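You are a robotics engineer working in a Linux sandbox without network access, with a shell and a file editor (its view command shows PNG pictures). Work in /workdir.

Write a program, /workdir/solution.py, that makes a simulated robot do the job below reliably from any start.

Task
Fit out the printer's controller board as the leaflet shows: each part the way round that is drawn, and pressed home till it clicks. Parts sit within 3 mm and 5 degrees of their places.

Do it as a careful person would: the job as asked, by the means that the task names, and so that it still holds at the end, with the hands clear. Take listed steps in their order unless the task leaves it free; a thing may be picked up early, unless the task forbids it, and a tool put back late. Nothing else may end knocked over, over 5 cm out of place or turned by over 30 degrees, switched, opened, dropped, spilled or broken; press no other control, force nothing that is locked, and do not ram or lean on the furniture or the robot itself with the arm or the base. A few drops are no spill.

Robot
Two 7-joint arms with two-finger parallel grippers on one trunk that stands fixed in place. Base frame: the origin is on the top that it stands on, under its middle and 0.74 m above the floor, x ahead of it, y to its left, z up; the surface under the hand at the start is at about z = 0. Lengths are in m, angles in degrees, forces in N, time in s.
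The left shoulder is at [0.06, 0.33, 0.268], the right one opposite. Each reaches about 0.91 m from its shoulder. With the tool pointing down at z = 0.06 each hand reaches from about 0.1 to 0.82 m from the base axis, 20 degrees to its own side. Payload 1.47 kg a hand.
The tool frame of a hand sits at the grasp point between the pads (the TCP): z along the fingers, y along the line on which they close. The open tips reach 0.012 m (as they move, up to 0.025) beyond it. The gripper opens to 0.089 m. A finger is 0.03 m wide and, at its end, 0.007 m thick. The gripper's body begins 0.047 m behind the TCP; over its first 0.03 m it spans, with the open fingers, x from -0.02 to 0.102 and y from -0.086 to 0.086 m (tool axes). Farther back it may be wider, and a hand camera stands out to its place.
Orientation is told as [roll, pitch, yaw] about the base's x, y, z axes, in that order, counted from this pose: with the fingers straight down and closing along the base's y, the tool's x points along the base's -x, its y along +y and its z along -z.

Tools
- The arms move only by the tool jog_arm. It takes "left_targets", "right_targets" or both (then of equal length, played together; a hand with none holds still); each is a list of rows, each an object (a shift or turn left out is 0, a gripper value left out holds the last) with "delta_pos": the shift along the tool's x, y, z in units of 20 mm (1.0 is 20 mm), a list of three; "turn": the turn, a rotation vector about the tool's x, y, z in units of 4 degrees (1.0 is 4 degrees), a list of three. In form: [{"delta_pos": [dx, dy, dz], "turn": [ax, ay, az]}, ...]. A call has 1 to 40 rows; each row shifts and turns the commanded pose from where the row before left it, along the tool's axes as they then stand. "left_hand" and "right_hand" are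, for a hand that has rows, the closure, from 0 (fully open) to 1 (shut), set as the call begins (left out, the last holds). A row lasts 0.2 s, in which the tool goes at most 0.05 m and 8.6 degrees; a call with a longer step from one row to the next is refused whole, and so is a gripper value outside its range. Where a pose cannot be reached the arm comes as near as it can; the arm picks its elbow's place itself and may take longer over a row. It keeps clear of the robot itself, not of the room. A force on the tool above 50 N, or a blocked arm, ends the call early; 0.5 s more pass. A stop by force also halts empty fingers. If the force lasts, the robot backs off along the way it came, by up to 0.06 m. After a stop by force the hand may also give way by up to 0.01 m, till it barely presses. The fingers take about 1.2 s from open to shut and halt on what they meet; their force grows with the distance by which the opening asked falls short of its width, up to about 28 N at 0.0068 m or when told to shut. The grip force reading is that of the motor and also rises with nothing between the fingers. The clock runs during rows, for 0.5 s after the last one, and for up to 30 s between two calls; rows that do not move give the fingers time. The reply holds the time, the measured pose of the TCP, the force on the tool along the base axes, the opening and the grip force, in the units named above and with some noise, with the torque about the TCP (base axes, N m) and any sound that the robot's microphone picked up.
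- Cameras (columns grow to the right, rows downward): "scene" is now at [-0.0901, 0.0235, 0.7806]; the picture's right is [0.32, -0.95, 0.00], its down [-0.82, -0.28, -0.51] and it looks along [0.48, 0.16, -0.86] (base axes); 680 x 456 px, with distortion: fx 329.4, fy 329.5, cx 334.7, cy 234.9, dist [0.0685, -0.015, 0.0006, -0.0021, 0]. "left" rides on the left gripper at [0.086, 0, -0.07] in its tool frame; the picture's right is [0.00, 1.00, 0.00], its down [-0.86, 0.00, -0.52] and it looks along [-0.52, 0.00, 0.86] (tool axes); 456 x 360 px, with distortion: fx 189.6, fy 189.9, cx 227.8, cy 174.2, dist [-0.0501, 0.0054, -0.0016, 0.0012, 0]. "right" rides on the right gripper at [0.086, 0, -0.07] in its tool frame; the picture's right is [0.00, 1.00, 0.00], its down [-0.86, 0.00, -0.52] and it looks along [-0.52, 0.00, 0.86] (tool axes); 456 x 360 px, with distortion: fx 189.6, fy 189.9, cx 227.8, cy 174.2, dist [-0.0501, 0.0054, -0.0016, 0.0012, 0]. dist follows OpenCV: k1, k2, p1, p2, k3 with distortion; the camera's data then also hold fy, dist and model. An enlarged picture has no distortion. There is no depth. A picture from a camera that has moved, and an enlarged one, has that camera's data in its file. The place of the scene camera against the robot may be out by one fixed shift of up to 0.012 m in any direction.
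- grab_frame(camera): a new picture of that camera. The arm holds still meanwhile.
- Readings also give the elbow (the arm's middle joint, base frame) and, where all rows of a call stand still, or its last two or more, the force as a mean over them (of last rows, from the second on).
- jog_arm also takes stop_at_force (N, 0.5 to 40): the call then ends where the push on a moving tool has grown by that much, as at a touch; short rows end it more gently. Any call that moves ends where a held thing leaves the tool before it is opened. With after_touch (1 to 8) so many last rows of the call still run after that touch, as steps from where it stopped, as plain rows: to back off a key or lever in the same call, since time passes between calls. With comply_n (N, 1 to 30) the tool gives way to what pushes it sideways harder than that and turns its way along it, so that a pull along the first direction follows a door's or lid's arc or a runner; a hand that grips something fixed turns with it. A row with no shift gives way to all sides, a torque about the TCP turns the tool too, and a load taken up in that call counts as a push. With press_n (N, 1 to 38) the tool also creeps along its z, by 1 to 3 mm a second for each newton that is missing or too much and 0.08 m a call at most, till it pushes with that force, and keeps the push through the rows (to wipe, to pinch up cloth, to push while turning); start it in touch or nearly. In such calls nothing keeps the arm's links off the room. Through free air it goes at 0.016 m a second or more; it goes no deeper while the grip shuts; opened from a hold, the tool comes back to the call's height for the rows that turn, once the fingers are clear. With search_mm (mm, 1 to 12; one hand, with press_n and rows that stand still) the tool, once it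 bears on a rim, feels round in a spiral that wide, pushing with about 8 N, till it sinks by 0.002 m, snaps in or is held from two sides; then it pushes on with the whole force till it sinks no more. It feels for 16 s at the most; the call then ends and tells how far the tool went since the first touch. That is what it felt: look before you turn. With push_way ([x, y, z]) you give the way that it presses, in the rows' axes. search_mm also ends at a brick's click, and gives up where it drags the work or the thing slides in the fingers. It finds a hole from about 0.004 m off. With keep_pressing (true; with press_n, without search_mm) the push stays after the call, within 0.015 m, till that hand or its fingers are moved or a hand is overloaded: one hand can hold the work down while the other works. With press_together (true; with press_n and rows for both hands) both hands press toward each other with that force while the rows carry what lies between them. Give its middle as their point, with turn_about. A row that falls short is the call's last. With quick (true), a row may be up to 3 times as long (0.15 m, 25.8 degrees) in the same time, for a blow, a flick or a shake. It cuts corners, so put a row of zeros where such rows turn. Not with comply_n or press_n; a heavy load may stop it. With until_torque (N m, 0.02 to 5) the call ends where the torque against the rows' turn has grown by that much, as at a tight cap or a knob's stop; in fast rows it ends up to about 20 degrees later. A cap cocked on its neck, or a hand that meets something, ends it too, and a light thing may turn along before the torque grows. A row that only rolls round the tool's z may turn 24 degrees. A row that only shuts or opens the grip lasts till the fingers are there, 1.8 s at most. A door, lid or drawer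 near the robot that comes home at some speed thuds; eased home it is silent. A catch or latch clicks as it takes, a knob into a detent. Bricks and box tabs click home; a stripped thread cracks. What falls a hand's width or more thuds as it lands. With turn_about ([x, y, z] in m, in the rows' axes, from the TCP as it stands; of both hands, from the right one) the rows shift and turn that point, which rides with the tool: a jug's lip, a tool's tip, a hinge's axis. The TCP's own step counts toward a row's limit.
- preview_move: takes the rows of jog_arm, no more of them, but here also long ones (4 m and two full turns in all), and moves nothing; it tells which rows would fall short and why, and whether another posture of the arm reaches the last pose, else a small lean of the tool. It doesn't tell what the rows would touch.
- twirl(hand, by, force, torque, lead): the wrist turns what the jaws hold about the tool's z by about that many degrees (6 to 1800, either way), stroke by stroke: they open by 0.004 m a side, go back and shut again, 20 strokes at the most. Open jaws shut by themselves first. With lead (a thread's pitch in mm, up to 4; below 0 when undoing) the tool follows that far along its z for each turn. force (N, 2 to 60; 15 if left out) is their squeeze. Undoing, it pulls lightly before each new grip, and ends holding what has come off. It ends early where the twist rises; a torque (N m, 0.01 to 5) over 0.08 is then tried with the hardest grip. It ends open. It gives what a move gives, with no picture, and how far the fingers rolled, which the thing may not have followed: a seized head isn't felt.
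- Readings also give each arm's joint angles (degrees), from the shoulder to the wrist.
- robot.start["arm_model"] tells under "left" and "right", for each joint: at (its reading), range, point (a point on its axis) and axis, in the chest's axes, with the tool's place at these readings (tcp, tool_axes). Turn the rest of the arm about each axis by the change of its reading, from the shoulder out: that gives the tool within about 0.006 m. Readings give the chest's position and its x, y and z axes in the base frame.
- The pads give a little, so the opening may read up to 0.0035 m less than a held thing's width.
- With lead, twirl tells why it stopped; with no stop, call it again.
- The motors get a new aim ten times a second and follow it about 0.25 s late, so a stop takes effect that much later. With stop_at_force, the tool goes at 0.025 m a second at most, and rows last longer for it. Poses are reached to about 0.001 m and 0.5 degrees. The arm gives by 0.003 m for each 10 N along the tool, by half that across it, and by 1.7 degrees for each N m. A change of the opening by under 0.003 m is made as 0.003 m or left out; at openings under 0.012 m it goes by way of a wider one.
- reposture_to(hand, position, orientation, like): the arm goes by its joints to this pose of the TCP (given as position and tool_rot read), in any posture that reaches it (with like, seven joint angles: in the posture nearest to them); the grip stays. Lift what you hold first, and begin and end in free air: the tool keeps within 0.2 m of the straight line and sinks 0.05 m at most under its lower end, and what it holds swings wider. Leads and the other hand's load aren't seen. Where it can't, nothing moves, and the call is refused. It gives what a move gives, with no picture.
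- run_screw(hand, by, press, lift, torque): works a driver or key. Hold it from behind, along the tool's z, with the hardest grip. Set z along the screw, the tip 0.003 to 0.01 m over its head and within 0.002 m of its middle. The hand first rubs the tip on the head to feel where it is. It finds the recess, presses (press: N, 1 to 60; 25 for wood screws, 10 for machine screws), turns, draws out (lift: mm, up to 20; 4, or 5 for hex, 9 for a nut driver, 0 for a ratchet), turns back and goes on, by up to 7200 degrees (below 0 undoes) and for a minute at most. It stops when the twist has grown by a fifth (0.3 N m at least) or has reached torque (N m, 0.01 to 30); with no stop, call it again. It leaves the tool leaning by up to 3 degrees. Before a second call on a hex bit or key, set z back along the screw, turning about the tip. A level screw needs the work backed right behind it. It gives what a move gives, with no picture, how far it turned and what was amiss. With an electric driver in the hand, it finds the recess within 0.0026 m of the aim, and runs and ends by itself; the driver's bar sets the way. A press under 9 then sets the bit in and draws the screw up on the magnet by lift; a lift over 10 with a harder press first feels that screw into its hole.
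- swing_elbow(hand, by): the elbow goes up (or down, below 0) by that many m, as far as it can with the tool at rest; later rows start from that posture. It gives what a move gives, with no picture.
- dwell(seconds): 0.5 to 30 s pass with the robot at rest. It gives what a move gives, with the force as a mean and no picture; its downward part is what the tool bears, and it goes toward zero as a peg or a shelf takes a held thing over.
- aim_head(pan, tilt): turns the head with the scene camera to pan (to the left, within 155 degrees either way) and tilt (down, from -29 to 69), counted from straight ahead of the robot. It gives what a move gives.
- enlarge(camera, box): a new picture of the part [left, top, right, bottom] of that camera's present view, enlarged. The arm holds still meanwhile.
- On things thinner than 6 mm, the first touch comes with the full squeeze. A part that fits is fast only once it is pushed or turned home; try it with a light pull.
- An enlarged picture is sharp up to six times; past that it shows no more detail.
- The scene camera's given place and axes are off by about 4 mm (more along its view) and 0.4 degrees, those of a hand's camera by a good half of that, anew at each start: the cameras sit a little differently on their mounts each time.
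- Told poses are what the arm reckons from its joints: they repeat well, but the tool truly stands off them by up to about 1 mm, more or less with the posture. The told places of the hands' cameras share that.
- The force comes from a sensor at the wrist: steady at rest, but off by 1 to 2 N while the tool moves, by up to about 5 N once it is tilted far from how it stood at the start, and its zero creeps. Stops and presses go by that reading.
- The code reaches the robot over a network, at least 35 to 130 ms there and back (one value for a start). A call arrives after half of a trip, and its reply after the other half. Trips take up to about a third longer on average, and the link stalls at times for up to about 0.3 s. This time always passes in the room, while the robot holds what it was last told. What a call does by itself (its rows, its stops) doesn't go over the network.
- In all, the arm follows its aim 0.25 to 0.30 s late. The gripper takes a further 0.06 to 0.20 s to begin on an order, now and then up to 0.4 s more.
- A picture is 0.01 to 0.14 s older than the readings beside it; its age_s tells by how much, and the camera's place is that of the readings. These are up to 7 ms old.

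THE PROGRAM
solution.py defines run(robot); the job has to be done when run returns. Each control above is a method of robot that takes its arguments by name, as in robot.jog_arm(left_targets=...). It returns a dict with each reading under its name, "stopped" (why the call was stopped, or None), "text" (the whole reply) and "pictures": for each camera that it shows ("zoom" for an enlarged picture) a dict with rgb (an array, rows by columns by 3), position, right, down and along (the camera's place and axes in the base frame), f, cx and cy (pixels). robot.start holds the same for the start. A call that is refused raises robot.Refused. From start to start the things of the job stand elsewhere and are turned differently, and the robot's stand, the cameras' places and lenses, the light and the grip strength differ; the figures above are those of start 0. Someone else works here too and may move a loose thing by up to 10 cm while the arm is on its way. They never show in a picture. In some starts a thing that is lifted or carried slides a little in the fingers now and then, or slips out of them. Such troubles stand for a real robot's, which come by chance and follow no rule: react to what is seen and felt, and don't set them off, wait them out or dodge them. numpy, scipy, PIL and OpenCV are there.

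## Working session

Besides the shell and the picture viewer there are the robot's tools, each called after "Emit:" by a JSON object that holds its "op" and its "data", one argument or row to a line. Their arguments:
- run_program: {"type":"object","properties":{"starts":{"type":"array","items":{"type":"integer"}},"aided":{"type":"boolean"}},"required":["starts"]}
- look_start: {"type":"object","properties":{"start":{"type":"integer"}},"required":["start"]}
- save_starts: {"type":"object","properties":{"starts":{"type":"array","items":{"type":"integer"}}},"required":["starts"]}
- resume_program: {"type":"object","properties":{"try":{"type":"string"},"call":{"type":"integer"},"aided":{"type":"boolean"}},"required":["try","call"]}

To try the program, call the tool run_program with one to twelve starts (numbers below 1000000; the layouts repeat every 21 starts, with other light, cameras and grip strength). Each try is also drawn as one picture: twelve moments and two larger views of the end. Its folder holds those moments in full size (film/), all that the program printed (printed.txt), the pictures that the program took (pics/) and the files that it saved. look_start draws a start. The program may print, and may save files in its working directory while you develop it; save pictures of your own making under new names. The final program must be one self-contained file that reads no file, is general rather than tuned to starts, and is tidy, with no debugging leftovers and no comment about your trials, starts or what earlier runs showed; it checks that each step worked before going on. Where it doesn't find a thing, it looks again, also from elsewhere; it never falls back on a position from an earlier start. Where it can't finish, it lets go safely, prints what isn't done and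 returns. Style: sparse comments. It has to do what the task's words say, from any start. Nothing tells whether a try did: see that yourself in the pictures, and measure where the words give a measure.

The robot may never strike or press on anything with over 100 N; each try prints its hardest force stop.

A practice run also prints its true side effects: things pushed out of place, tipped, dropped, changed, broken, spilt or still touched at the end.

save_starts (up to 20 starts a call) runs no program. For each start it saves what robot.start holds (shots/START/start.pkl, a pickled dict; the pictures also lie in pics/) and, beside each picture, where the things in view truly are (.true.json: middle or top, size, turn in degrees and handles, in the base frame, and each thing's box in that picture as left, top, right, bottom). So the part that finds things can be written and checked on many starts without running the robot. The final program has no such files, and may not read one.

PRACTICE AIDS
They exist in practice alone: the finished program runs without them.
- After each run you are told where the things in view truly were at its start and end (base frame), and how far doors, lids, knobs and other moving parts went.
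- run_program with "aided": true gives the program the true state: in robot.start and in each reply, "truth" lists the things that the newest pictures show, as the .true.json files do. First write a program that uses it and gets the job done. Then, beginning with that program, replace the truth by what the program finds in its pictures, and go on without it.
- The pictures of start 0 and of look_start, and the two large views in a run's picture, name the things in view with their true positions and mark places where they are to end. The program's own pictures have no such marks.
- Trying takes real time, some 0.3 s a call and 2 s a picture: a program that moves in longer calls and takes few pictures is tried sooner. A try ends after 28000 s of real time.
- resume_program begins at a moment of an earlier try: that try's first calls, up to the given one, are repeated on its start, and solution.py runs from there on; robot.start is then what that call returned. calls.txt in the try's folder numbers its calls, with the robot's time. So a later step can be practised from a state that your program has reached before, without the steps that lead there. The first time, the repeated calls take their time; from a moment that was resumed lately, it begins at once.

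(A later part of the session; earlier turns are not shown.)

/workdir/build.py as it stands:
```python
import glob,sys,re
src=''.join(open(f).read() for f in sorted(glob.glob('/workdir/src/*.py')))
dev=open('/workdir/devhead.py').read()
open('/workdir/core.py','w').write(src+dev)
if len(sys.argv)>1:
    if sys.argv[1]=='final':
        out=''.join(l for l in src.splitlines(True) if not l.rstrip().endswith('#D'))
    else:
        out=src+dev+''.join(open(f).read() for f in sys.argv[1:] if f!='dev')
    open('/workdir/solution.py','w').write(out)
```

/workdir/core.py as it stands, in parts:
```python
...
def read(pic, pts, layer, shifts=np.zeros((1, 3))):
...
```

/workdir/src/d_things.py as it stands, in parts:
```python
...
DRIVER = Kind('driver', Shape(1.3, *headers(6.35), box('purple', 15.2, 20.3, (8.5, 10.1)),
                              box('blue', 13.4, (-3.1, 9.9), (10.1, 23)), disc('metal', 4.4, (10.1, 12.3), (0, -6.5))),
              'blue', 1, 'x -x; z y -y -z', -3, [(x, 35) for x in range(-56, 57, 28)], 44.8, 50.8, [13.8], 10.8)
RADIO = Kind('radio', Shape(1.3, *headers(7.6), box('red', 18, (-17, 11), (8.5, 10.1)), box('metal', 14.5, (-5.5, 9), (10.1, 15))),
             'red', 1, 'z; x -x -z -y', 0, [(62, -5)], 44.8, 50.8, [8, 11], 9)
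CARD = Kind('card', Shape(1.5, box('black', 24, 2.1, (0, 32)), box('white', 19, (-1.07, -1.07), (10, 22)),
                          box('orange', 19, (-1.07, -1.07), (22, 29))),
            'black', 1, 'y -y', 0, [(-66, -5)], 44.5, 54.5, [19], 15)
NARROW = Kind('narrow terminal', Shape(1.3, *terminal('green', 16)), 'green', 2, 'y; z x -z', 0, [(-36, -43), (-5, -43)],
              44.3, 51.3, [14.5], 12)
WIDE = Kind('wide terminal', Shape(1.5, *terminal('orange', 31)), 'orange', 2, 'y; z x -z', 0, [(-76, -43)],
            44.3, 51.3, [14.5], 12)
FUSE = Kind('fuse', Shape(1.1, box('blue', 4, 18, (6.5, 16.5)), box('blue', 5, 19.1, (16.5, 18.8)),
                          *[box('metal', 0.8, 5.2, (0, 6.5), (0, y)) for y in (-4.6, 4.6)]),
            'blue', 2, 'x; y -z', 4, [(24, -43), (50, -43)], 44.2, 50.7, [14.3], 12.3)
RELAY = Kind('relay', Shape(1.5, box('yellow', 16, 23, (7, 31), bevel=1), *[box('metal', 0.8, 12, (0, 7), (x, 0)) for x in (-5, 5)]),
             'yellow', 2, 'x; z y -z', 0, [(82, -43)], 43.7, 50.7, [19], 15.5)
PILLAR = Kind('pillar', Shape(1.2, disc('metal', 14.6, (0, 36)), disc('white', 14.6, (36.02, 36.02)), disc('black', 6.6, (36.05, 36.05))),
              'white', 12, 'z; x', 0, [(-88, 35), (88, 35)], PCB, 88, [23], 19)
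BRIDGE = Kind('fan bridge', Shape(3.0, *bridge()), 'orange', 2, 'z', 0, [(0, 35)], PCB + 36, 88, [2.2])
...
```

```bash
cd /workdir && cat src/i_plan.py src/j_look.py
```

```text
# ---------------------------------------------------------------- planning

PAD, PLATE = 0.0145, 0.016
Grip = collections.namedtuple('Grip', 'held width cost')
Reach = collections.namedtuple('Reach', 'arm grip opening q')


def backed(T, by):
    return T @ pose(p=-by * Z)


def effort(arm, q):
    return strain(arm.hand, q) + norm(q - arm.q) / 250


def clasp(shape, R, tip, cost):
    """The grip with the tool's axes R and the middle of its tips near a point, both in the thing's frame; None if poor."""
    pts = (np.vstack([shape.edges[:, :3], shape.faces[:, :3]]) - tip) @ R
    pts = pts[(np.abs(pts[:, 0]) < PAD) & (np.abs(pts[:, 1]) < 0.04) & (pts[:, 2] < -0.6 * MM)]
    if len(pts) < 8:
        return None
    lo, hi = pts[:, 1].min(), pts[:, 1].max()
    sides = [pts[np.abs(pts[:, 1] - end) < 0.8 * MM][:, ::2] for end in (lo, hi)]
    patch = (np.min([side.max(0) for side in sides], 0) - np.max([side.min(0) for side in sides], 0)) / MM
    if hi - lo > 0.06 or patch.min() < 0.8 or patch.max() < 3:
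        return None
    tool = pose(R, tip + R @ (0, (lo + hi) / 2, -tip_reach(hi - lo)))
    return Grip(inv(tool), hi - lo, cost + 2 - np.prod(np.minimum(patch, 12)) ** 0.5 / 6)


def best_first(grips):
    return sorted(filter(None, grips), key=lambda grip: grip.cost)


@functools.lru_cache
def top_grips(kind):
    """Grips from above, with which a part can be fitted."""
    grips = []
    for top, yaw, aside in itertools.product(kind.tops, range(0, 360, 30 if kind is PILLAR else 90), (0, 0.007, -0.007)):
        R = rot(2, yaw) @ DOWN
        if not (kind is CARD and yaw % 180 or kind is BRIDGE and aside):
            grips.append(clasp(kind.shape, R, top * Z + aside * R[:, 0], abs(aside) * 120))
    return best_first(grips)


def table_grips(thing, low=False):
    """Grips for a thing as it lies; the low ones leave its top free for the other hand."""
    T, kind, grips = thing.T, thing.kind, []
    level = T[:3, np.argmin(np.abs(T[2, :3]))]
    height = apply(T, corners(kind.shape.lo, kind.shape.hi))[:, 2]
    floor = max(height.min(), 0) + np.clip(0.25 * np.ptp(height) - 0.001, 0.0003, 0.0025)
    yaws = np.degrees(np.arctan2(level[1], level[0])) + np.arange(0, 360, 30 if kind is PILLAR and upright(T) else 90)
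    for yaw, tilt in itertools.product(yaws, (0,) if low else (0, 15, -15, 30, -30, 45, -45)):
        R = rot(2, yaw) @ DOWN @ rot(1, tilt)
        own = T[:3, :3].T @ R
        if kind is CARD and upright(T) and abs(own[1, 1]) < 0.5 or low and (abs(own[2, 1]) > 0.2 or own[2, 2] < -0.2):
            continue
        for aside in (0,) if low else np.arange(-18, 19, 6) * MM:
            tip = thing.middle + aside * rot(2, yaw)[:, 0]
            if low:
                tip += T[:3, 2] * (kind.waist - PLATE * abs(own[2, 0]) - kind.shape.middle[2])
            if not low or own[2, 2] < 0.5:
                tip[2] = max(floor + PLATE * abs(R[2, 0]), height.max() - 0.02)
            grips.append(clasp(kind.shape, own, apply(inv(T), tip), abs(tilt) / 15 + abs(aside) * 40))
    return best_first(grips)


def upright(T):
    return T[2, 2] > 0.9


def approach(space, T, width, rise, table=True):
    """Poses along the tool's axis up from T, if the hand is clear at all of them."""
    path = np.array([backed(T, by) for by in np.linspace(0, rise, 5)])
    room = space.hand_room(path, width, table)
    return path[::2] if room[0] > 0 and room[1:].min() > 0.001 and room[-1] > 0.008 else None


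def reach(arm, thing, grip, T=None):
    """How the arm comes at a thing on the table (or at T, where it will lie) for this grip; None if it can't."""
    space, tool = arm.space(thing), (thing.T if T is None else T) @ inv(grip.held)
    if norm(tool[:3, 3] - SHOULDER[arm.hand]) > 0.98:
        return None
    for play in (0.012, 0.007, 0.004):
        path = approach(space, tool, grip.width + play + 0.002, 0.105, table=False)
        if path is not None:
            qs = space.stance(path, arm.q, grip.width)
            return None if qs is None else Reach(arm, grip._replace(cost=grip.cost + 1 - 80 * play), grip.width + play, qs[-1])
    return None


def seatings(arm, kind, seat, grip):
    """Yields the ways (pose of the part, posture over it) in which the arm can bring a part home in this grip."""
    space = arm.space()
    for T in arm.rig.board.T @ seat @ kind.alike:
        tool = T @ inv(grip.held)
        path = approach(space, tool, grip.width + 0.003, kind.travel + 0.07) if tool[2, 2] < -0.96 else None
        qs = None if path is None else space.stance(path, arm.q, grip.width)
        if qs is not None:
            yield T, qs[-1]


def open_spots(rig, spots, cost, *ignored):
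    """The best few of these places on the table, by their cost and the room around them, with that room."""
    things = [thing for thing in rig.things if thing not in ignored and thing.base not in rig.arms]
    room = Space('left', things, np.vstack([column_balls(hand) for hand in HANDS]), rig.area()).room
    room = np.min([room(np.c_[spots + z * Z, np.zeros(len(spots))][:, None], False) for z in (0.01, 0.1)], 0)
    chosen = []
    for i in np.argsort(cost - np.minimum(room, 0.085) + rig.rng.normal(0, 0.002 + 0.01 * rig.unrest, len(cost))):
        if len(chosen) < 12 and all(norm(spots[i] - p) > 0.05 for p, _ in chosen):
            chosen.append((spots[i], room[i]))
    return chosen


def meeting(giver, thing, grip, takes):
    """Yields where the other arm can take the part over, in one of the given grips: (giver's posture, Reach)."""
    taker, shape = giver.other, thing.shape
    giving = place(inv(grip.held), np.vstack([hand_balls(grip.width), hand_balls(grip.width + 0.008)]))
    takes = [take for take in takes if min(apart(place(backed(inv(take.held), by), hand_balls(take.width + 0.008)), giving)
                                           for by in (0, 0.02, 0.05)) > 0.3 * MM]
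    if not takes:
        return
    spaces = giver.space(thing), taker.space(thing)
    body, inward = hand_balls(0.03)[:len(BODY)], -np.sign(SHOULDER[giver.hand][1])
    spots = grid(np.arange(0.3, 0.6, 0.03), np.arange(-0.15, 0.16, 0.03), [0])
    for spot, room in open_spots(giver.rig, spots, 0.3 * norm(spots - 0.42 * X), thing)[:5]:
        for ahead, roll in itertools.product((-0.2, -0.7, 0.3), (0, 20, -20)):
            aims = unit(np.array([[ahead, inward, -1], [ahead, -inward, -1]])) @ rot(0, roll)
            R = Rotation.align_vectors(aims, [grip.held[2, :3], -Z])[0].as_matrix()
            T = pose(R, spot + (0.13 if room > 0.04 else 0.18) * Z - R @ shape.middle)
            path = approach(spaces[0], T @ inv(grip.held), grip.width + 0.008, 0.09)
            qs = None if path is None or spaces[0].hand_room(path[0], 0.04) < 0.025 else spaces[0].stance(path, giver.q, grip.width)
            if qs is None:
                continue
            space = taker.space(thing)
            space.balls = np.vstack([space.balls, arm_balls(giver.hand, qs[0]) + (0, 0, 0, 0.01), place(path[0], body)])
            for take in takes[:4]:
                way = approach(space, T @ inv(take.held), take.width + 0.008, 0.07)
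                ts = None if way is None or spaces[1].hand_room(way[0], 0.04) < 0.025 else space.stance(way, taker.q, take.width)
                if ts is not None:
                    yield qs[0], Reach(taker, take, take.width + 0.008, ts[-1])


class Plan:
    """The choices for bringing a part of one kind to one seat."""

    def __init__(self, rig, kind, seat):
        self.rig, self.kind, self.seat = rig, kind, seat
        self.takes = functools.lru_cache(self.takes)

    def takes(self, arm):
        """The grips in which this arm can fit the part."""
        return [grip for grip in top_grips(self.kind) if any(seatings(arm, self.kind, self.seat, grip))]

    def last_pick(self, thing, T):
        """The best pick of the thing at T from which it gets to the seat without being put down again."""
        if upright(T):
            options = [(arm, grip) for arm in self.rig.arms for grip in self.takes(arm)]
        else:
            grips = table_grips(Thing(self.kind, T), low=True)
            options = [(arm, grip) for grip in grips for arm in self.rig.arms if self.takes(arm.other)]
        for way in self.ranked(thing, options, T):
            if upright(T) or any(meeting(way.arm, thing, way.grip, self.takes(way.arm.other))):
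                return way
        return None

    def ranked(self, thing, options, T, most=8):
        options = sorted(options, key=lambda option: option[1].cost)
        ways = itertools.islice(filter(None, (reach(arm, thing, grip, T) for arm, grip in options)), most)
        return sorted(ways, key=lambda way: way.grip.cost + 0.6 * effort(way.arm, way.q) + self.rig.unrest * self.rig.rng.random())

    def lay_by(self, arm, thing, grip, T, onward=True):
        """Where to lay the thing, in the way it lies at T, so that it can go on to the seat: (pose, Reach); or None."""
        spots = self.rig.bare
        far = np.array([norm((spots - SHOULDER[hand])[:, :2]) for hand in HANDS])
        cost = 0.15 * norm(spots - 0.36 * X) + 0.5 * np.maximum(far.max(0) - 0.58, 0.28 - far.min(0)).clip(0)
        for spot in [spot for spot, room in open_spots(self.rig, spots, cost, thing) if room > 0.02 + thing.shape.radius]:
            for there in spun(shifted(T, (spot - apply(T, thing.shape.middle)) * (1, 1, 0)), thing.shape,
                              self.rig.rng.permutation(np.arange(0, 360, 45))):
                way = reach(arm, thing, grip, there)
                if way and (not onward or self.last_pick(thing, there)):
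                    return there, way
        return None

    def pick(self, things):
        """Which of the things to take up, and how: for good if that can be done, else to lay it somewhere handier."""
        for thing in things:
            way = self.last_pick(thing, thing.T)
            if way:
                return thing, way
        for thing in things:
            options = [(arm, grip) for grip in table_grips(thing) for arm in self.rig.arms]
            for way in self.ranked(thing, options, thing.T)[:3]:
                if self.lay_by(way.arm, thing, way.grip, thing.T):
                    return thing, way
        raise Trouble(f'there is no way to take up a {self.kind.name}')


# ---------------------------------------------------------------- close looks

def follow_up(rig, pic, thing, radius):
    """Finds a thing again near where it was; returns whether it is there."""
    kind, before = thing.kind, thing.middle
    rest = min(kind.rests, key=lambda rest: norm(rest[2, :3] - thing.T[2, :3]))
    level = thing.T[2, 3] - rest[2, 3]
    at = before * (1, 1, 0) + level * (level > 0.02) * Z
    mark, T, seen = locate(pic.of(thing), kind, at, radius, [rest] + [r for r in kind.usual if r is not rest], 2 if kind.large else 4)
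    note('again', kind.name, mark, seen, diff(thing.T, T), v=2)  #D
    if mark < 0.55 * max(seen, 0.5):
        keep('gone ' + kind.name, pic, T0=thing.T)  #D
        return False
    thing.T = min(T @ kind.alike, key=lambda T: angle(T, thing.T))
    if thing.vague and norm(thing.middle - before) < 0.03:
        skew = rig.skew
        rig.skews.append(skew + (thing.middle - before) * (1, 1, 0))
        for other in rig.things:
            if other.vague and not other.base and other is not thing:
                other.T = shifted(other.T, rig.skew - skew)
    thing.vague = False
    pic.blockers.update({other: (other.shape, other.T) for other in rig.things if other in pic.blockers})
    return True


def look_around(arm, thing):
    """Brings the places of a thing on the table and of its neighbours up to date; returns the picture."""
    rig, thing = arm.rig, thing.base or thing
    pic = arm.look(thing.middle, max(0.08, thing.shape.radius + 0.04))
    if not follow_up(rig, pic, thing, 0.03):
        raise rig.lose(thing, 'is not where it was')
    for other in rig.things:
        near = norm(other.middle - thing.middle) < 0.05 + other.shape.radius + thing.shape.radius
        if near and other.vague and not other.base and other.kind is not LEAFLET and rate(pic.of(other), other.shape, other.T)[1] > 0.4:
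            follow_up(rig, pic, other, 0.02)
    return pic


def shake_in(pic, thing, by):
    """Shifts a thing across the view, by up to so many mm, to where it best matches the picture."""
    view = pic.of(thing).window(thing.middle, thing.shape.radius + by * MM, 0.4 * thing.shape.step)
    return slide(view, thing.shape, thing.T, disc_of_shifts(by * MM, 0.7 * MM) @ pic.T[:3, :3].T)[1]


def sharpen(pics, thing, spread, slack=1.2):
    """Fits a thing's pose closely to the pictures; returns the share of its edges that were found."""
    views = [(pic.of(thing).window(thing.middle, thing.shape.radius + 0.006, 0.14 * MM), thing.shape) for pic in pics]
    T = fit(views, thing.T, spread, slack * MM)[0]
    T, found = fit(views, T, spread, 0.5 * MM, thing.T)
    note('fit', thing.kind.name, found, diff(pose(p=thing.middle), pose(T[:3, :3] @ thing.T[:3, :3].T, apply(T, thing.shape.middle))), v=2)  #D
    show('fit ' + thing.kind.name, [(pics[-1].of(thing), thing.shape, T)], pics[-1].ground(pics[-1].size / 2.0, thing.middle[2]) if thing.kind.large else None, min(thing.shape.radius * 1.3, pics[-1].size[1] / 2 * pics[-1].pixel(thing.middle)))  #D
    thing.T = T
    return found


def check_load(arm, pic=None):
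    """Measures how the load sits in the fingers; returns whether it has slid or turned in them."""
    thing, R, before = arm.load, arm.T[:3, :3], arm.load.T
    shape = thing.shape
    pic = pic or arm.look(thing.middle, shape.radius + 0.008)
    keep('held ' + thing.kind.name, pic, tool=arm.T, held=thing.own, q=arm.q)  #D
    view = pic.of(thing).window(thing.middle, shape.radius + 0.012, 0.3 * shape.step)
    pivot = arm.T @ pose(p=0.018 * Z)
    guesses = pivot @ pose(rot(1, np.arange(-40, 41, 8.0))) @ inv(pivot) @ before
    shifts = grid(np.arange(-3, 3.1) * MM, [0], np.arange(-4, 11) * MM) @ R.T
    slid = max((refine(view, shape, T, doubt((1, 0.4, 3), (1, 10, 1), R)) for T in shortlist(view, shape, guesses, shifts, 2)),
               key=lambda t: t[0])
    stayed = refine(view, shape, before, doubt((0.6, 0.4, 0.6), (1, 1.5, 1), R))
    note('held', thing.kind.name, 'stayed', stayed[0], stayed[2], 'slid', slid[0], diff(arm.T @ pose(p=apply(thing.own, shape.middle)), pose(slid[1][:3, :3] @ thing.own[:3, :3].T, apply(slid[1], shape.middle))), v=2)  #D
    if slid[0] > stayed[0] + 0.15:
        thing.T = slid[1]
    sharpen([pic], thing, doubt((0.6, 0.4, 0.5), (1.5, 3, 1.5), R))
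    return gap(thing.T, before) > 1.5 * MM or angle(thing.T, before) > 4


def read_card(rig, card):
    """Looks at one face of the card in its holder, to tell on which side the label is."""
    arm = vantage(rig, card.middle, 0.2, heading(card.T) + np.array([90, 65, 115, -90, -65, -115]))
    if not arm:
        raise Trouble('the card can not be looked at')
    look_around(arm, card)
    pic = arm.look(card.middle, 0.035)
    keep('card', pic, T0=card.T)  #D
    view = pic.window(card.middle, 0.03, 0.4 * MM)
    sides = [refine(view, card.shape, slide(view, card.shape, T, disc_of_shifts(0.005, MM))[1], doubt((2, 1, 0.5), (3, 1, 1), T[:3, :3]))
             for T in spun(card.base.T @ CARD_SLOT, card.shape, (0, 180))]
    mark, card.T, _ = max(sides, key=lambda side: side[0])
    note('card', [round(s[0], 2) for s in sides], diff(card.base.T @ CARD_SLOT, card.T))  #D
    show('card', [(pic, card.shape, card.T)])  #D
    if mark < 0.3:
        raise rig.lose(card, 'is not in its holder')
    card.vague = False


def find_board(arm, near):
    """Brings the board's pose up to date from over the given point; returns the picture."""
    rig = arm.rig
    for reach, radius in ((0.11, 0.025), (0.4, 0.13)):
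        pic = arm.look(near, reach)
        keep('board', pic, T0=rig.board.T)  #D
        if follow_up(rig, pic, rig.board, radius):
            sharpen([pic], rig.board, doubt((3, 3, 1), (0.3, 0.3, 2)))
            return pic
    raise Trouble('the board is not where it was')
```

```bash
cd /workdir && cat src/k_skills.py src/l_main.py; cat fake.py fk.sh x5.py devhead.py
```

```text
# ---------------------------------------------------------------- handling

def depth(thing, grip):
    """How far a thing reaches in between the fingers."""
    inmost = apply(grip.held, corners(thing.shape.lo, thing.shape.hi))[:, 2].min()
    return min(tip_reach(grip.width) - inmost, 0.03)


def lowest(T, width):
    tips = place(T, hand_balls(width))
    return (tips[:, 2] - tips[:, 3]).min()


def shut(arm, thing, grip):
    """Closes the fingers on a thing and makes sure that they have it."""
    arm.grip(0)
    note('shut', arm.hand, thing.kind.name, arm.width * 1000, 'for', grip.width * 1000, 'F', arm.reading('grip_force'), arm.force, diff(thing.T @ inv(grip.held), arm.T))  #D
    if not -min(0.004, grip.width / 2) < arm.width - grip.width < 0.002:
        raise Trouble(f'the fingers did not close on the {thing.kind.name}')
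    thing.rebase(arm)
    thing.own[1, 3] += (apply(grip.held, thing.shape.middle) - apply(thing.own, thing.shape.middle))[1]
    arm.holds_at, thing.misses = arm.width, 0


def pick(way, thing, first):
    """Takes a thing from the table; the hand is over it, and first is a picture from there."""
    arm, grip = way.arm, way.grip
    over = backed(thing.T @ inv(grip.held), 0.105)
    if gap(arm.T, over) > 0.008:
        arm.go(over, tolerance=4, still=0)
    arm.go(backed(thing.T @ inv(grip.held), depth(thing, grip) + 0.008), width=way.opening)
    pic = arm.look(thing.middle, thing.shape.radius + 0.008)
    keep('pick ' + thing.kind.name, pic, tool=arm.T, T0=thing.T, first=bare(first))  #D
    if sharpen([first, pic], thing, doubt((3, 3, 0.5), (0.7, 0.7, 5))) < 0.3:
        raise Trouble(f'the {thing.kind.name} is not where it was')
    target = thing.T @ inv(grip.held)
    spare = lowest(target, grip.width)
    if arm.move(backed(target, 0.002 * (spare < 0.0015)), step=0.004, stop_at_force=5):
        raise Trouble('the fingers met something')
    if spare < 0.0015 and arm.move(shifted(target, -0.003 * Z), step=0.0008, stop_at_force=3):
        table = lowest(arm.T, arm.width)
        note('touch', diff(target, arm.T), spare * 1000, table * 1000, arm.force, v=2)  #D
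        if table > 0.0025:
            raise Trouble('the fingers met something')
        target, thing.T = shifted(target, table * Z), shifted(thing.T, table * Z)
    if gap(arm.T, target) > 0.6 * MM:
        arm.go(target, tolerance=0.6)
    shut(arm, thing, grip)
    arm.go(shifted(arm.T, 0.1 * Z), tolerance=5, step=0.02)
    check_load(arm)


def fetch(rig, plan):
    """Has a close look at a loose part, and takes it up if the plan for it still holds."""
    kind = plan.kind
    if missing(rig, kind):
        search(rig, kind)
    loose = [thing for thing in rig.all(kind) if thing.base is not rig.board]
    if kind is CARD and loose[0].base and loose[0].vague:
        read_card(rig, loose[0])
    thing, way = plan.pick(sorted(loose, key=lambda thing: (thing.misses, thing.vague, norm(thing.middle - rig.board.middle))))
    note('way', kind.name, thing.middle * 1000, way.arm.hand, 'open', way.opening * 1000, way.grip.width * 1000, 'tilt', np.degrees(np.arccos(-(thing.T @ inv(way.grip.held))[2, 2].clip(-1, 1))))  #D
    arm = way.arm
    arm.travel(way.q)
    first = look_around(arm, thing)
    over = backed(thing.T @ inv(way.grip.held), 0.105)
    way = reach(arm, thing, way.grip)
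    if way and gap(arm.T, over) < 0.04 and angle(arm.T, over) < 20 and np.abs(way.q - arm.q).max() < 45:
        thing.misses += 1
        pick(way, thing, first)


def hand_over(giver, q, way):
    """Passes the part to the other hand, which takes it by its top."""
    thing, taker, grip = giver.load, way.arm, way.grip
    giver.travel(q)
    if check_load(giver):
        return
    taker.travel(way.q)
    thing.misses += 1
    first = taker.look(thing.middle, thing.shape.radius + 0.012)
    keep('meet ' + thing.kind.name, first, tool=taker.T, T0=thing.T)  #D
    seen = Thing(thing.kind, shake_in(first, thing, 6))
    spread = doubt((1.5, 1.5, 1.5), (1.5, 1.5, 1.5))
    sharpen([first.of(thing)], seen, spread)
    taker.go(backed(seen.T @ inv(grip.held), depth(seen, grip) + 0.007), width=way.opening)
    pic = taker.look(seen.middle, seen.shape.radius + 0.008)
    keep('take ' + thing.kind.name, pic, tool=taker.T, T0=seen.T)  #D
    if sharpen([first.of(thing), pic.of(thing)], seen, spread) < 0.3:
        raise Trouble(f'the {thing.kind.name} is not where the other hand should have it')
    note('meet', diff(thing.T, seen.T), v=2)  #D
    target = seen.T @ inv(grip.held)
    if taker.move(target, step=0.003, stop_at_force=4):
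        raise Trouble('the hands met')
    if gap(taker.T, target) > 0.6 * MM:
        taker.go(target, tolerance=0.6)
    thing.T = seen.T
    shut(taker, thing, grip)
    giver.grip(giver.width + 0.008)
    giver.back_off(0.09)
    check_load(taker)


def put_down(arm, plan, onward=True):
    """Lays the load on a free place on the table."""
    thing, kind = arm.load, arm.load.kind
    rests = [rest @ alike for rest in (*kind.rests, np.eye(4)) for alike in kind.alike]
    rest = min(rests, key=lambda rest: (rest @ inv(thing.own))[2, 2])
    found = onward and plan.lay_by(arm, thing, arm.hold, rest) or plan.lay_by(arm, thing, arm.hold, rest, False)
    if not found:
        raise Trouble(f'there is no place to lay the {kind.name} down')
    there, way = found
    note('lay', kind.name, there[:3, 3] * 1000)  #D
    arm.travel(way.q)
    check_load(arm)
    arm.go(shifted(there, 0.008 * Z) @ inv(thing.own))
    arm.move(shifted(there, -0.004 * Z) @ inv(thing.own), step=0.001, stop_at_force=3)
    thing.rebase(None)
    thing.misses = 0
    arm.grip(way.opening)
    arm.back_off(0.1)


# ---------------------------------------------------------------- fitting

def push(arm, forces, zero, sink):
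    """Pushes straight down, harder step by step, till a click is heard or the tool has sunk so far; then eases off."""
    clicks, floor = arm.rig.clicks, arm.T[2, 3] - sink
    for force in forces:
        z = arm.T[2, 3]  #D
        stopped = arm.bear(force, zero)
        note('push', force, arm.force - zero, (arm.T[2, 3] - floor - sink) * 1000, arm.rig.clicks - clicks, v=2)  #D
        if stopped or arm.rig.clicks > clicks or arm.T[2, 3] < floor:
            break
    for _ in range(2):
        if norm(arm.force - zero) > 4:
            arm.bear(0, zero)


def press_home(arm, thing, zero):
    """Presses on a part that stands in its seat with the finger tips, till it clicks or is felt to be home."""
    kind, clicks = thing.kind, arm.rig.clicks
    width, top = {PILLAR: (0.0085, 0.036), BRIDGE: (0, 0.0075)}.get(kind, (0, kind.shape.hi[2]))
    turns = thing.T @ pose(rot(2, np.arange(0, 360, 5 if kind is PILLAR else 90)) @ DOWN, (top + tip_reach(width)) * Z)
    home = turns[angle(turns, arm.T).argmin()]
    for attempt in range(3):
        arm.go(backed(home, 0.014 if kind is PILLAR else 0.009), width=None if attempt == 0 else width)
        if attempt == 0:
            arm.grip(width)
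        touched = arm.move(backed(home, -0.004), step=0.0012, stop_at_force=4)
        proud = arm.T[2, 3] - home[2, 3]
        note('proud', kind.name, proud * 1000, bool(touched), diff(home, arm.T))  #D
        if not touched or proud > 0.005:
            return False
        push(arm, (16, 24, 31, 37, 42, 46, 49), zero, 0.0045)
        note('pressed', kind.name, (arm.T[2, 3] - home[2, 3]) * 1000, arm.rig.clicks - clicks)  #D
        if arm.rig.clicks > clicks or arm.T[2, 3] - home[2, 3] < 0.0012:
            return True
    return False


def insert(arm, T, q):
    """Sets the load into its seat, which is at T, and presses it home."""
    rig, thing = arm.rig, arm.load
    board, kind, clicks = rig.board, thing.kind, rig.clicks
    seat = inv(board.T) @ T

    def over(height):
        return shifted(board.T @ seat, height * Z) @ inv(thing.own)

    def entered():
        return (thing.T[:3, 3] - apply(board.T, seat[:3, 3]))[2] < kind.travel - 0.002

    arm.travel(q)
    slid = check_load(arm)
    wide = find_board(arm, T[:3, 3])
    if slid or gap(arm.T, over(kind.travel + 0.07)) > 0.025 or angle(arm.T, over(0)) > 10:
        return
    thing.misses += 1
    arm.go(over(kind.travel + 0.007), still=2)
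    zero = arm.force
    close = arm.look(apply(board.T @ seat, (kind.travel + 0.01) * Z), kind.shape.radius + 0.018)
    keep('seat ' + kind.name, close, T0=board.T, tool=arm.T, held=thing.own, seat=seat)  #D
    if check_load(arm, close):
        return arm.back_off(0.063)
    close.blockers[thing] = thing.shape, thing.T
    sharpen([wide, close], board, doubt((1, 1, 1), (0.15, 0.15, 0.5)))
    sharpen([close], board, doubt((1, 1, 0.2), (0.05, 0.05, 0.15)))
    arm.go(over(kind.travel + 0.002), tolerance=0.35)
    note('aim', diff(over(kind.travel + 0.002), arm.T), v=2)  #D
    heights = np.arange(kind.travel + 0.001, -0.002, -0.001)
    heights = heights[(heights > kind.travel - 0.004) | (heights < 0.005) | (np.arange(len(heights)) % 4 == 0)]
    arm.jog([over(height) for height in heights], stop_at_force=5)
    note('touch', kind.name, arm.hand, diff(over(0), arm.T), 'travel', kind.travel * 1000, arm.force - zero, rig.clicks - clicks)  #D
    if not entered():
        arm.jog(still=3, press_n=10, search_mm=3)
        note('searched', diff(over(0), arm.T), arm.force - zero, rig.clicks - clicks)  #D
        if not entered():
            raise Trouble(f'the {kind.name} does not go in')
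    if rig.clicks == clicks:
        push(arm, (10, 17), zero, thing.T[2, 3] - (board.T @ seat)[2, 3] + 0.0015)
    note('in', kind.name, arm.hand, diff(over(0), arm.T), rig.clicks - clicks)  #D
    if not entered():
        raise Trouble(f'the {kind.name} does not go in')
    inmost = depth(thing, arm.hold)
    thing.base, thing.own = board, seat
    try:
        arm.grip(arm.width + 0.005)
        if rig.clicks == clicks:
            arm.back_off(inmost + 0.006)
            if not press_home(arm, thing, zero):
                raise Trouble(f'the {kind.name} does not click home')
    except Trouble:
        thing.rebase(None)
        raise
    finally:
        arm.back_off(0.08)
    show('fitted', [(arm.look(thing.middle, kind.shape.radius + 0.01).of(thing), thing.shape, thing.T)])  #D
    note('FITTED', kind.name, [(t['name'], t['centre'], t['yaw'], t['tilt']) for t in _D['truth'] if norm(np.array(t['centre']) - thing.middle) < 0.012], thing.middle * 1000, heading(thing.T))  #D


# ---------------------------------------------------------------- the job

def get_ready(rig):
    """Lifts the hands, calibrates their cameras and finds the things."""
    rows = {f'{arm.hand}_targets': [{'delta_pos': [0, 0, (arm.T[2, 3] - 0.4) / 0.08]}] * 4 for arm in rig.arms}
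    rig.call('jog_arm', **rows)
    for arm in rig.arms:
        arm.calibrate()
    for view in ((10, 56), (30, 50), (-15, 50)):
        if missing(rig, BOARD) or missing(rig, LEAFLET):
            survey(rig, *view)
    if missing(rig, BOARD):
        raise Trouble('the board is not to be seen')


def withdraw(rig):
    """Takes the hands out of close quarters after something went wrong."""
    for arm in sorted(rig.arms, key=lambda arm: bool(arm.load)):
        try:
            if not arm.load and arm.width > MM and arm.reading('grip_force') > 5:
                arm.grip(arm.width + 0.008)
            hand, mate = (place(one.T, one.balls()) for one in (arm, arm.other))
            room = min(apart(hand, mate), arm.space().room(hand) - 0.02)
            if room < 0.02 or room < 0.08 and arm.space().hand_room(backed(arm.T, 0.08), arm.width) > room + 0.02:
                arm.back_off(0.08)
        except Trouble as trouble:
            note('while withdrawing', trouble)  #D
            continue


def advance(rig, plan):
    """Takes the next step toward having a part on the plan's seat."""
    arm = next((arm for arm in rig.arms if arm.load), None)
    if not arm:
        return fetch(rig, plan)
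    if arm.load.misses < 3:
        ways = list(seatings(arm, plan.kind, plan.seat, arm.hold))
        if ways:
            return insert(arm, *min(ways, key=lambda way: effort(arm, way[1]) + rig.unrest * rig.rng.random()))
        ways = list(itertools.islice(meeting(arm, arm.load, arm.hold, plan.takes(arm.other)), 10))
        if ways:
            return hand_over(arm, *min(ways, key=lambda way: effort(arm, way[0]) + effort(arm.other, way[1].q) + 2 * way[1].grip.cost))
    return put_down(arm, plan)


def fitted(rig, kind):
    return sum(thing.base is rig.board for thing in rig.all(kind)) if rig.all(BOARD) else 0


def fill(rig, kind, seat):
    """Gets one more part of this kind home, on that seat."""
    count, rig.unrest = fitted(rig, kind), 0.0
    note('==', kind.name, count, 'real', int(time.time() - _D['t0']))  #D
    for _ in range(30):
        try:
            advance(rig, Plan(rig, kind, seat))
        except Trouble as trouble:
            note('TROUBLE', trouble)  #D
            rig.unrest += 0.5
            withdraw(rig)
            if rig.unrest > 5:
                raise trouble
        if fitted(rig, kind) > count:
            return
    raise Trouble(f'no {kind.name} could be fitted')


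def finish(rig):
    """Lays down whatever is still held, and takes the hands away."""
    for arm in sorted(rig.arms, key=lambda arm: not arm.load):
        for _ in range(3):
            try:
                if arm.load:
                    put_down(arm, Plan(rig, arm.load.kind, None), onward=False)
                arm.park()
                break
            except Trouble:
                withdraw(rig)


def run(robot):
    rig = Rig(robot)
    try:
        get_ready(rig)
        for kind in STEPS:
            for seat in kind.seats:
                fill(rig, kind, seat)
    except Trouble as trouble:
        print(f'Stopped: {trouble}.')
    finish(rig)
    left = [f'{kind.count - fitted(rig, kind)} {kind.name}' for kind in STEPS if fitted(rig, kind) < kind.count]
    print(f'Not fitted: {", ".join(left)}.' if left else 'All parts are fitted.')
import os,sys
s=int(sys.argv[1]); os.environ['LOG']=f'tmp/fake{s}.log'; open(os.environ['LOG'],'w')
from dv import *
import core,traceback
rig=world(s); rig.unseen=np.zeros((0,3))
for t in rig.all(CARD): t.rebase(rig.all(HOLDER)[0]); t.vague=True
class R:
    class Refused(Exception): pass
    start=rig.robot.start; t=0
    def out(self,**k): return dict(stopped=None,t=self.t,**k)
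    def jog_arm(self,**k):
        for a in rig.arms:
            rows=k.get(a.hand+'_targets')
            if not rows: continue
            assert 1<=len(rows)<=40,len(rows)
            T=a.T; path=[]; w=a.width; stop=None
            for r in rows:
                d=np.array(r.get('delta_pos',[0,0,0]))*.02; v=np.array(r.get('turn',[0,0,0]))*4
                assert norm(d)<=.05 and norm(v)<=8.6,(d,v)
                T=T@pose(Rotation.from_rotvec(v,degrees=True).as_matrix(),d); path.append(T)
            qs=follow(a.hand,a.q,path)
            if qs is None: note('FOLLOW FAILS'); qs=[a.q]
            setq(a,qs[-1]); c=k.get(a.hand+'_hand')
            if c is not None: w=OPEN*(1-c) if c<1 else core._D.pop('expect',0.0)
            rig.read[a.hand+'_width']=w; self.t+=.6+.2*len(rows)+(.6 if c==1 else 0)
        return self.out()
    def reposture_to(self,hand,position,orientation,like):
        a=rig.arms[HANDS.index(hand)]; w=a.width; self.t+=.85+np.abs(a.q-like).max()/45
        setq(a,np.array(like)); rig.read[hand+'_width']=w; return self.out()
    def enlarge(self,camera,box):
        self.t+=.1; return self.out(pictures=dict(zoom=dict(rig.lenses[camera])))
    def aim_head(self,**k): return self.out()
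rig.robot=R()
sh=core.shut
def shut(arm,thing,grip): core._D['expect']=grip.width; sh(arm,thing,grip)
def push(arm,*a): arm.rig.clicks+=1
def fu(rig,pic,thing,radius): thing.vague=False; return True
def rc(rig,card):
    arm=vantage(rig,card.middle,0.2,heading(card.T)+np.array([90,65,115,-90,-65,-115])); assert arm; card.vague=False
core.shut,core.push,core.follow_up,core.read_card=shut,push,fu,rc
core.sharpen=lambda *a,**k:1.0; core.check_load=lambda *a:False; core.shake_in=lambda p,t,b:t.T; core.keep=core.show=lambda *a,**k:None; core.bare=lambda p:0
out=[]
for kind in STEPS:
    for seat in kind.seats:
        t0,c0=time.process_time(),rig.robot.t
        try: fill(rig,kind,seat); ok=''
        except Trouble as e: ok='!'+str(e); finish(rig)
        out.append(f'{kind.name[:4]} {rig.robot.t-c0:.0f}/{time.process_time()-t0:.0f}{ok}')
finish(rig)
L=open(os.environ['LOG']).read()
print(s,' '.join(out),'T',int(rig.robot.t),'lay',L.count(' lay '),'trouble',L.count('TROUBLE'),'follow',L.count('FOLLOW'))
#!/bin/sh
echo "$@" | tr ' ' '\n' | OMP_NUM_THREADS=1 xargs -P2 -I{} sh -c 'python fake.py {} 2>&1 | tail -4'


def run(robot):
    import traceback
    rig = Rig(robot)
    lay = tuple(np.round([x for x in robot.start['truth'] if 'board' in x['name']][0]['centre'][:2], 2))
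    try:
        get_ready(rig)
        note('missing', [(k.name, missing(rig, k)) for k in STEPS + [BOARD, HOLDER, LEAFLET] if missing(rig, k)], len(rig.unseen))
        for kind, i in TODO.get(lay, [(DRIVER, 0), (FUSE, 0)]):
            try: fill(rig, kind, kind.seats[i])
            except Trouble as e:
                note('GIVEUP', e); finish(rig)
    except Exception:
        note('CRASH', traceback.format_exc())
    note('END real', int(time.time() - _D['t0']))


# ---- dev only
import pickle, time, os
_D = dict(t=0, n=0, calls=0, t0=time.time(), truth=[], k=0, v=1)
def _f(a):
    if isinstance(a, (float, np.floating)): return f'{a:.2f}'
    if isinstance(a, np.ndarray) and a.dtype.kind == 'f': return '[' + ' '.join(f'{x:.1f}' for x in a.ravel()) + ']'
    return str(a)
def note(*a, v=1):
    with open(os.environ.get('LOG', 'log.txt'), 'a') as f: print(('' if v == 1 else '    . ') + f"{_D['t']:.0f}s c{_D['calls']}", *map(_f, a), file=f)
def diff(A, B):
    E = inv(A) @ B
    return np.r_[E[:3, 3] * 1000, Rotation.from_matrix(E[:3, :3]).as_rotvec(degrees=True)]
def trace(rig, tool, args, reply):
    _D['calls'] += 1; _D['t'] = reply.get('t', _D['t']); _D['rig'] = rig
    if reply.get('truth') and reply.get('pictures'): _D['truth'] = reply['truth']
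    odd = [k for k in reply if k not in _D.setdefault('keys', set(rig.robot.start) | {'stopped', 'text', 'left_mean force', 'right_mean force', 'stops so far'}) and 'stopped' not in k and 'since' not in k and 'allow' not in k and 'times' not in k]
    if reply.get('stopped') or odd: note('!', tool, str(reply.get('stopped'))[:110], {k: reply[k] for k in odd}, v=2)
def sketch(pic, items, centre=None, half=None, size=330, text=None):
    if centre is None: centre = apply(items[0][1], items[0][0].middle)
    if half is None: half = items[0][0].radius * 1.25
    c = pic.project(centre); k = size / (2 * half / pic.pixel(centre))
    M = np.array([[k, 0, size / 2 - k * c[0]], [0, k, size / 2 - k * c[1]]])
    im = cv2.warpAffine(np.ascontiguousarray(pic.rgb[..., ::-1]), M, (size, size), flags=cv2.INTER_CUBIC)
    for sh, T in items:
        pts, uv, n, l = pic.outline(sh, T); ok = pic.shows(pts)
        for p in uv[ok] * k + M[:, 2]: cv2.circle(im, tuple(np.round(p * 16).astype(int)), 9, (255, 0, 255), -1, cv2.LINE_AA, 4)
    if text: cv2.putText(im, text, (3, 14), 0, 0.45, (0, 255, 255), 1, cv2.LINE_AA)
    return im
def show(tag, views, centre=None, half=None):
    for pic, shape, T in views:
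        _D['n'] += 1
        cv2.imwrite(f"v{_D['n']:03d}_{tag.replace(' ', '_')}.jpg", sketch(pic, [(shape, T)], centre, half, text=f"{_D['n']} c{_D['calls']} {tag}"), [1, 88])
def bare(pic):
    names = {id(v.shape): k for k, v in globals().items() if isinstance(v, Kind)}; names[id(BARE_HOLDER)] = 'BARE_HOLDER'
    return dict(rgb=cv2.imencode('.png', pic.rgb)[1], f=pic.f, centre=pic.centre, T=pic.T, balls=pic.balls,
                blockers=[(names.get(id(s)) or round(float(s.bounds[3, 0, 1] - 0.00084 * 0) * 2, 4), T) for s, T in pic.blockers.values()])
def keep(tag, pic, **more):
    pickle.dump(dict(bare(pic), **more), open(f"k{_D['calls']:04d}_{tag.replace(' ', '_')}.pkl", 'wb'))
```

```bash
cd /workdir && sed -i "s/44.2, 50.7, \[14.3\], 12.3)/44.2, 50.7, [14.3, 15.1], 12.1)/" src/d_things.py && python - <<'E'
s=open('x5.py').read()
if 'TODO =' not in s:
    s='''

TODO = {(0.27, 0.36): [(DRIVER, 0), (FUSE, 0), (RADIO, 0)], (0.34, 0.27): [(RADIO, 0), (CARD, 0), (NARROW, 0)],
        (0.41, 0.21): [(PILLAR, 0), (PILLAR, 1), (BRIDGE, 0)], (0.41, 0.22): [(PILLAR, 0), (PILLAR, 1), (BRIDGE, 0)],
        (0.28, 0.25): [(WIDE, 0), (RELAY, 0), (PILLAR, 1)], (0.36, 0.24): [(CARD, 0), (DRIVER, 2), (DRIVER, 3)], (0.37, 0.24): [(CARD, 0), (DRIVER, 2), (DRIVER, 3)],
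        (0.34, 0.2): [(NARROW, 1), (RELAY, 0), (FUSE, 1)], (0.35, 0.2): [(NARROW, 1), (RELAY, 0), (FUSE, 1)]}
'''+s
open('x5.py','w').write(s)
E
python build.py && python build.py x5.py && (nohup ./fk.sh 0 4 7 > tmp/fk1.txt 2>&1 &)
```

```text
(no output)
```

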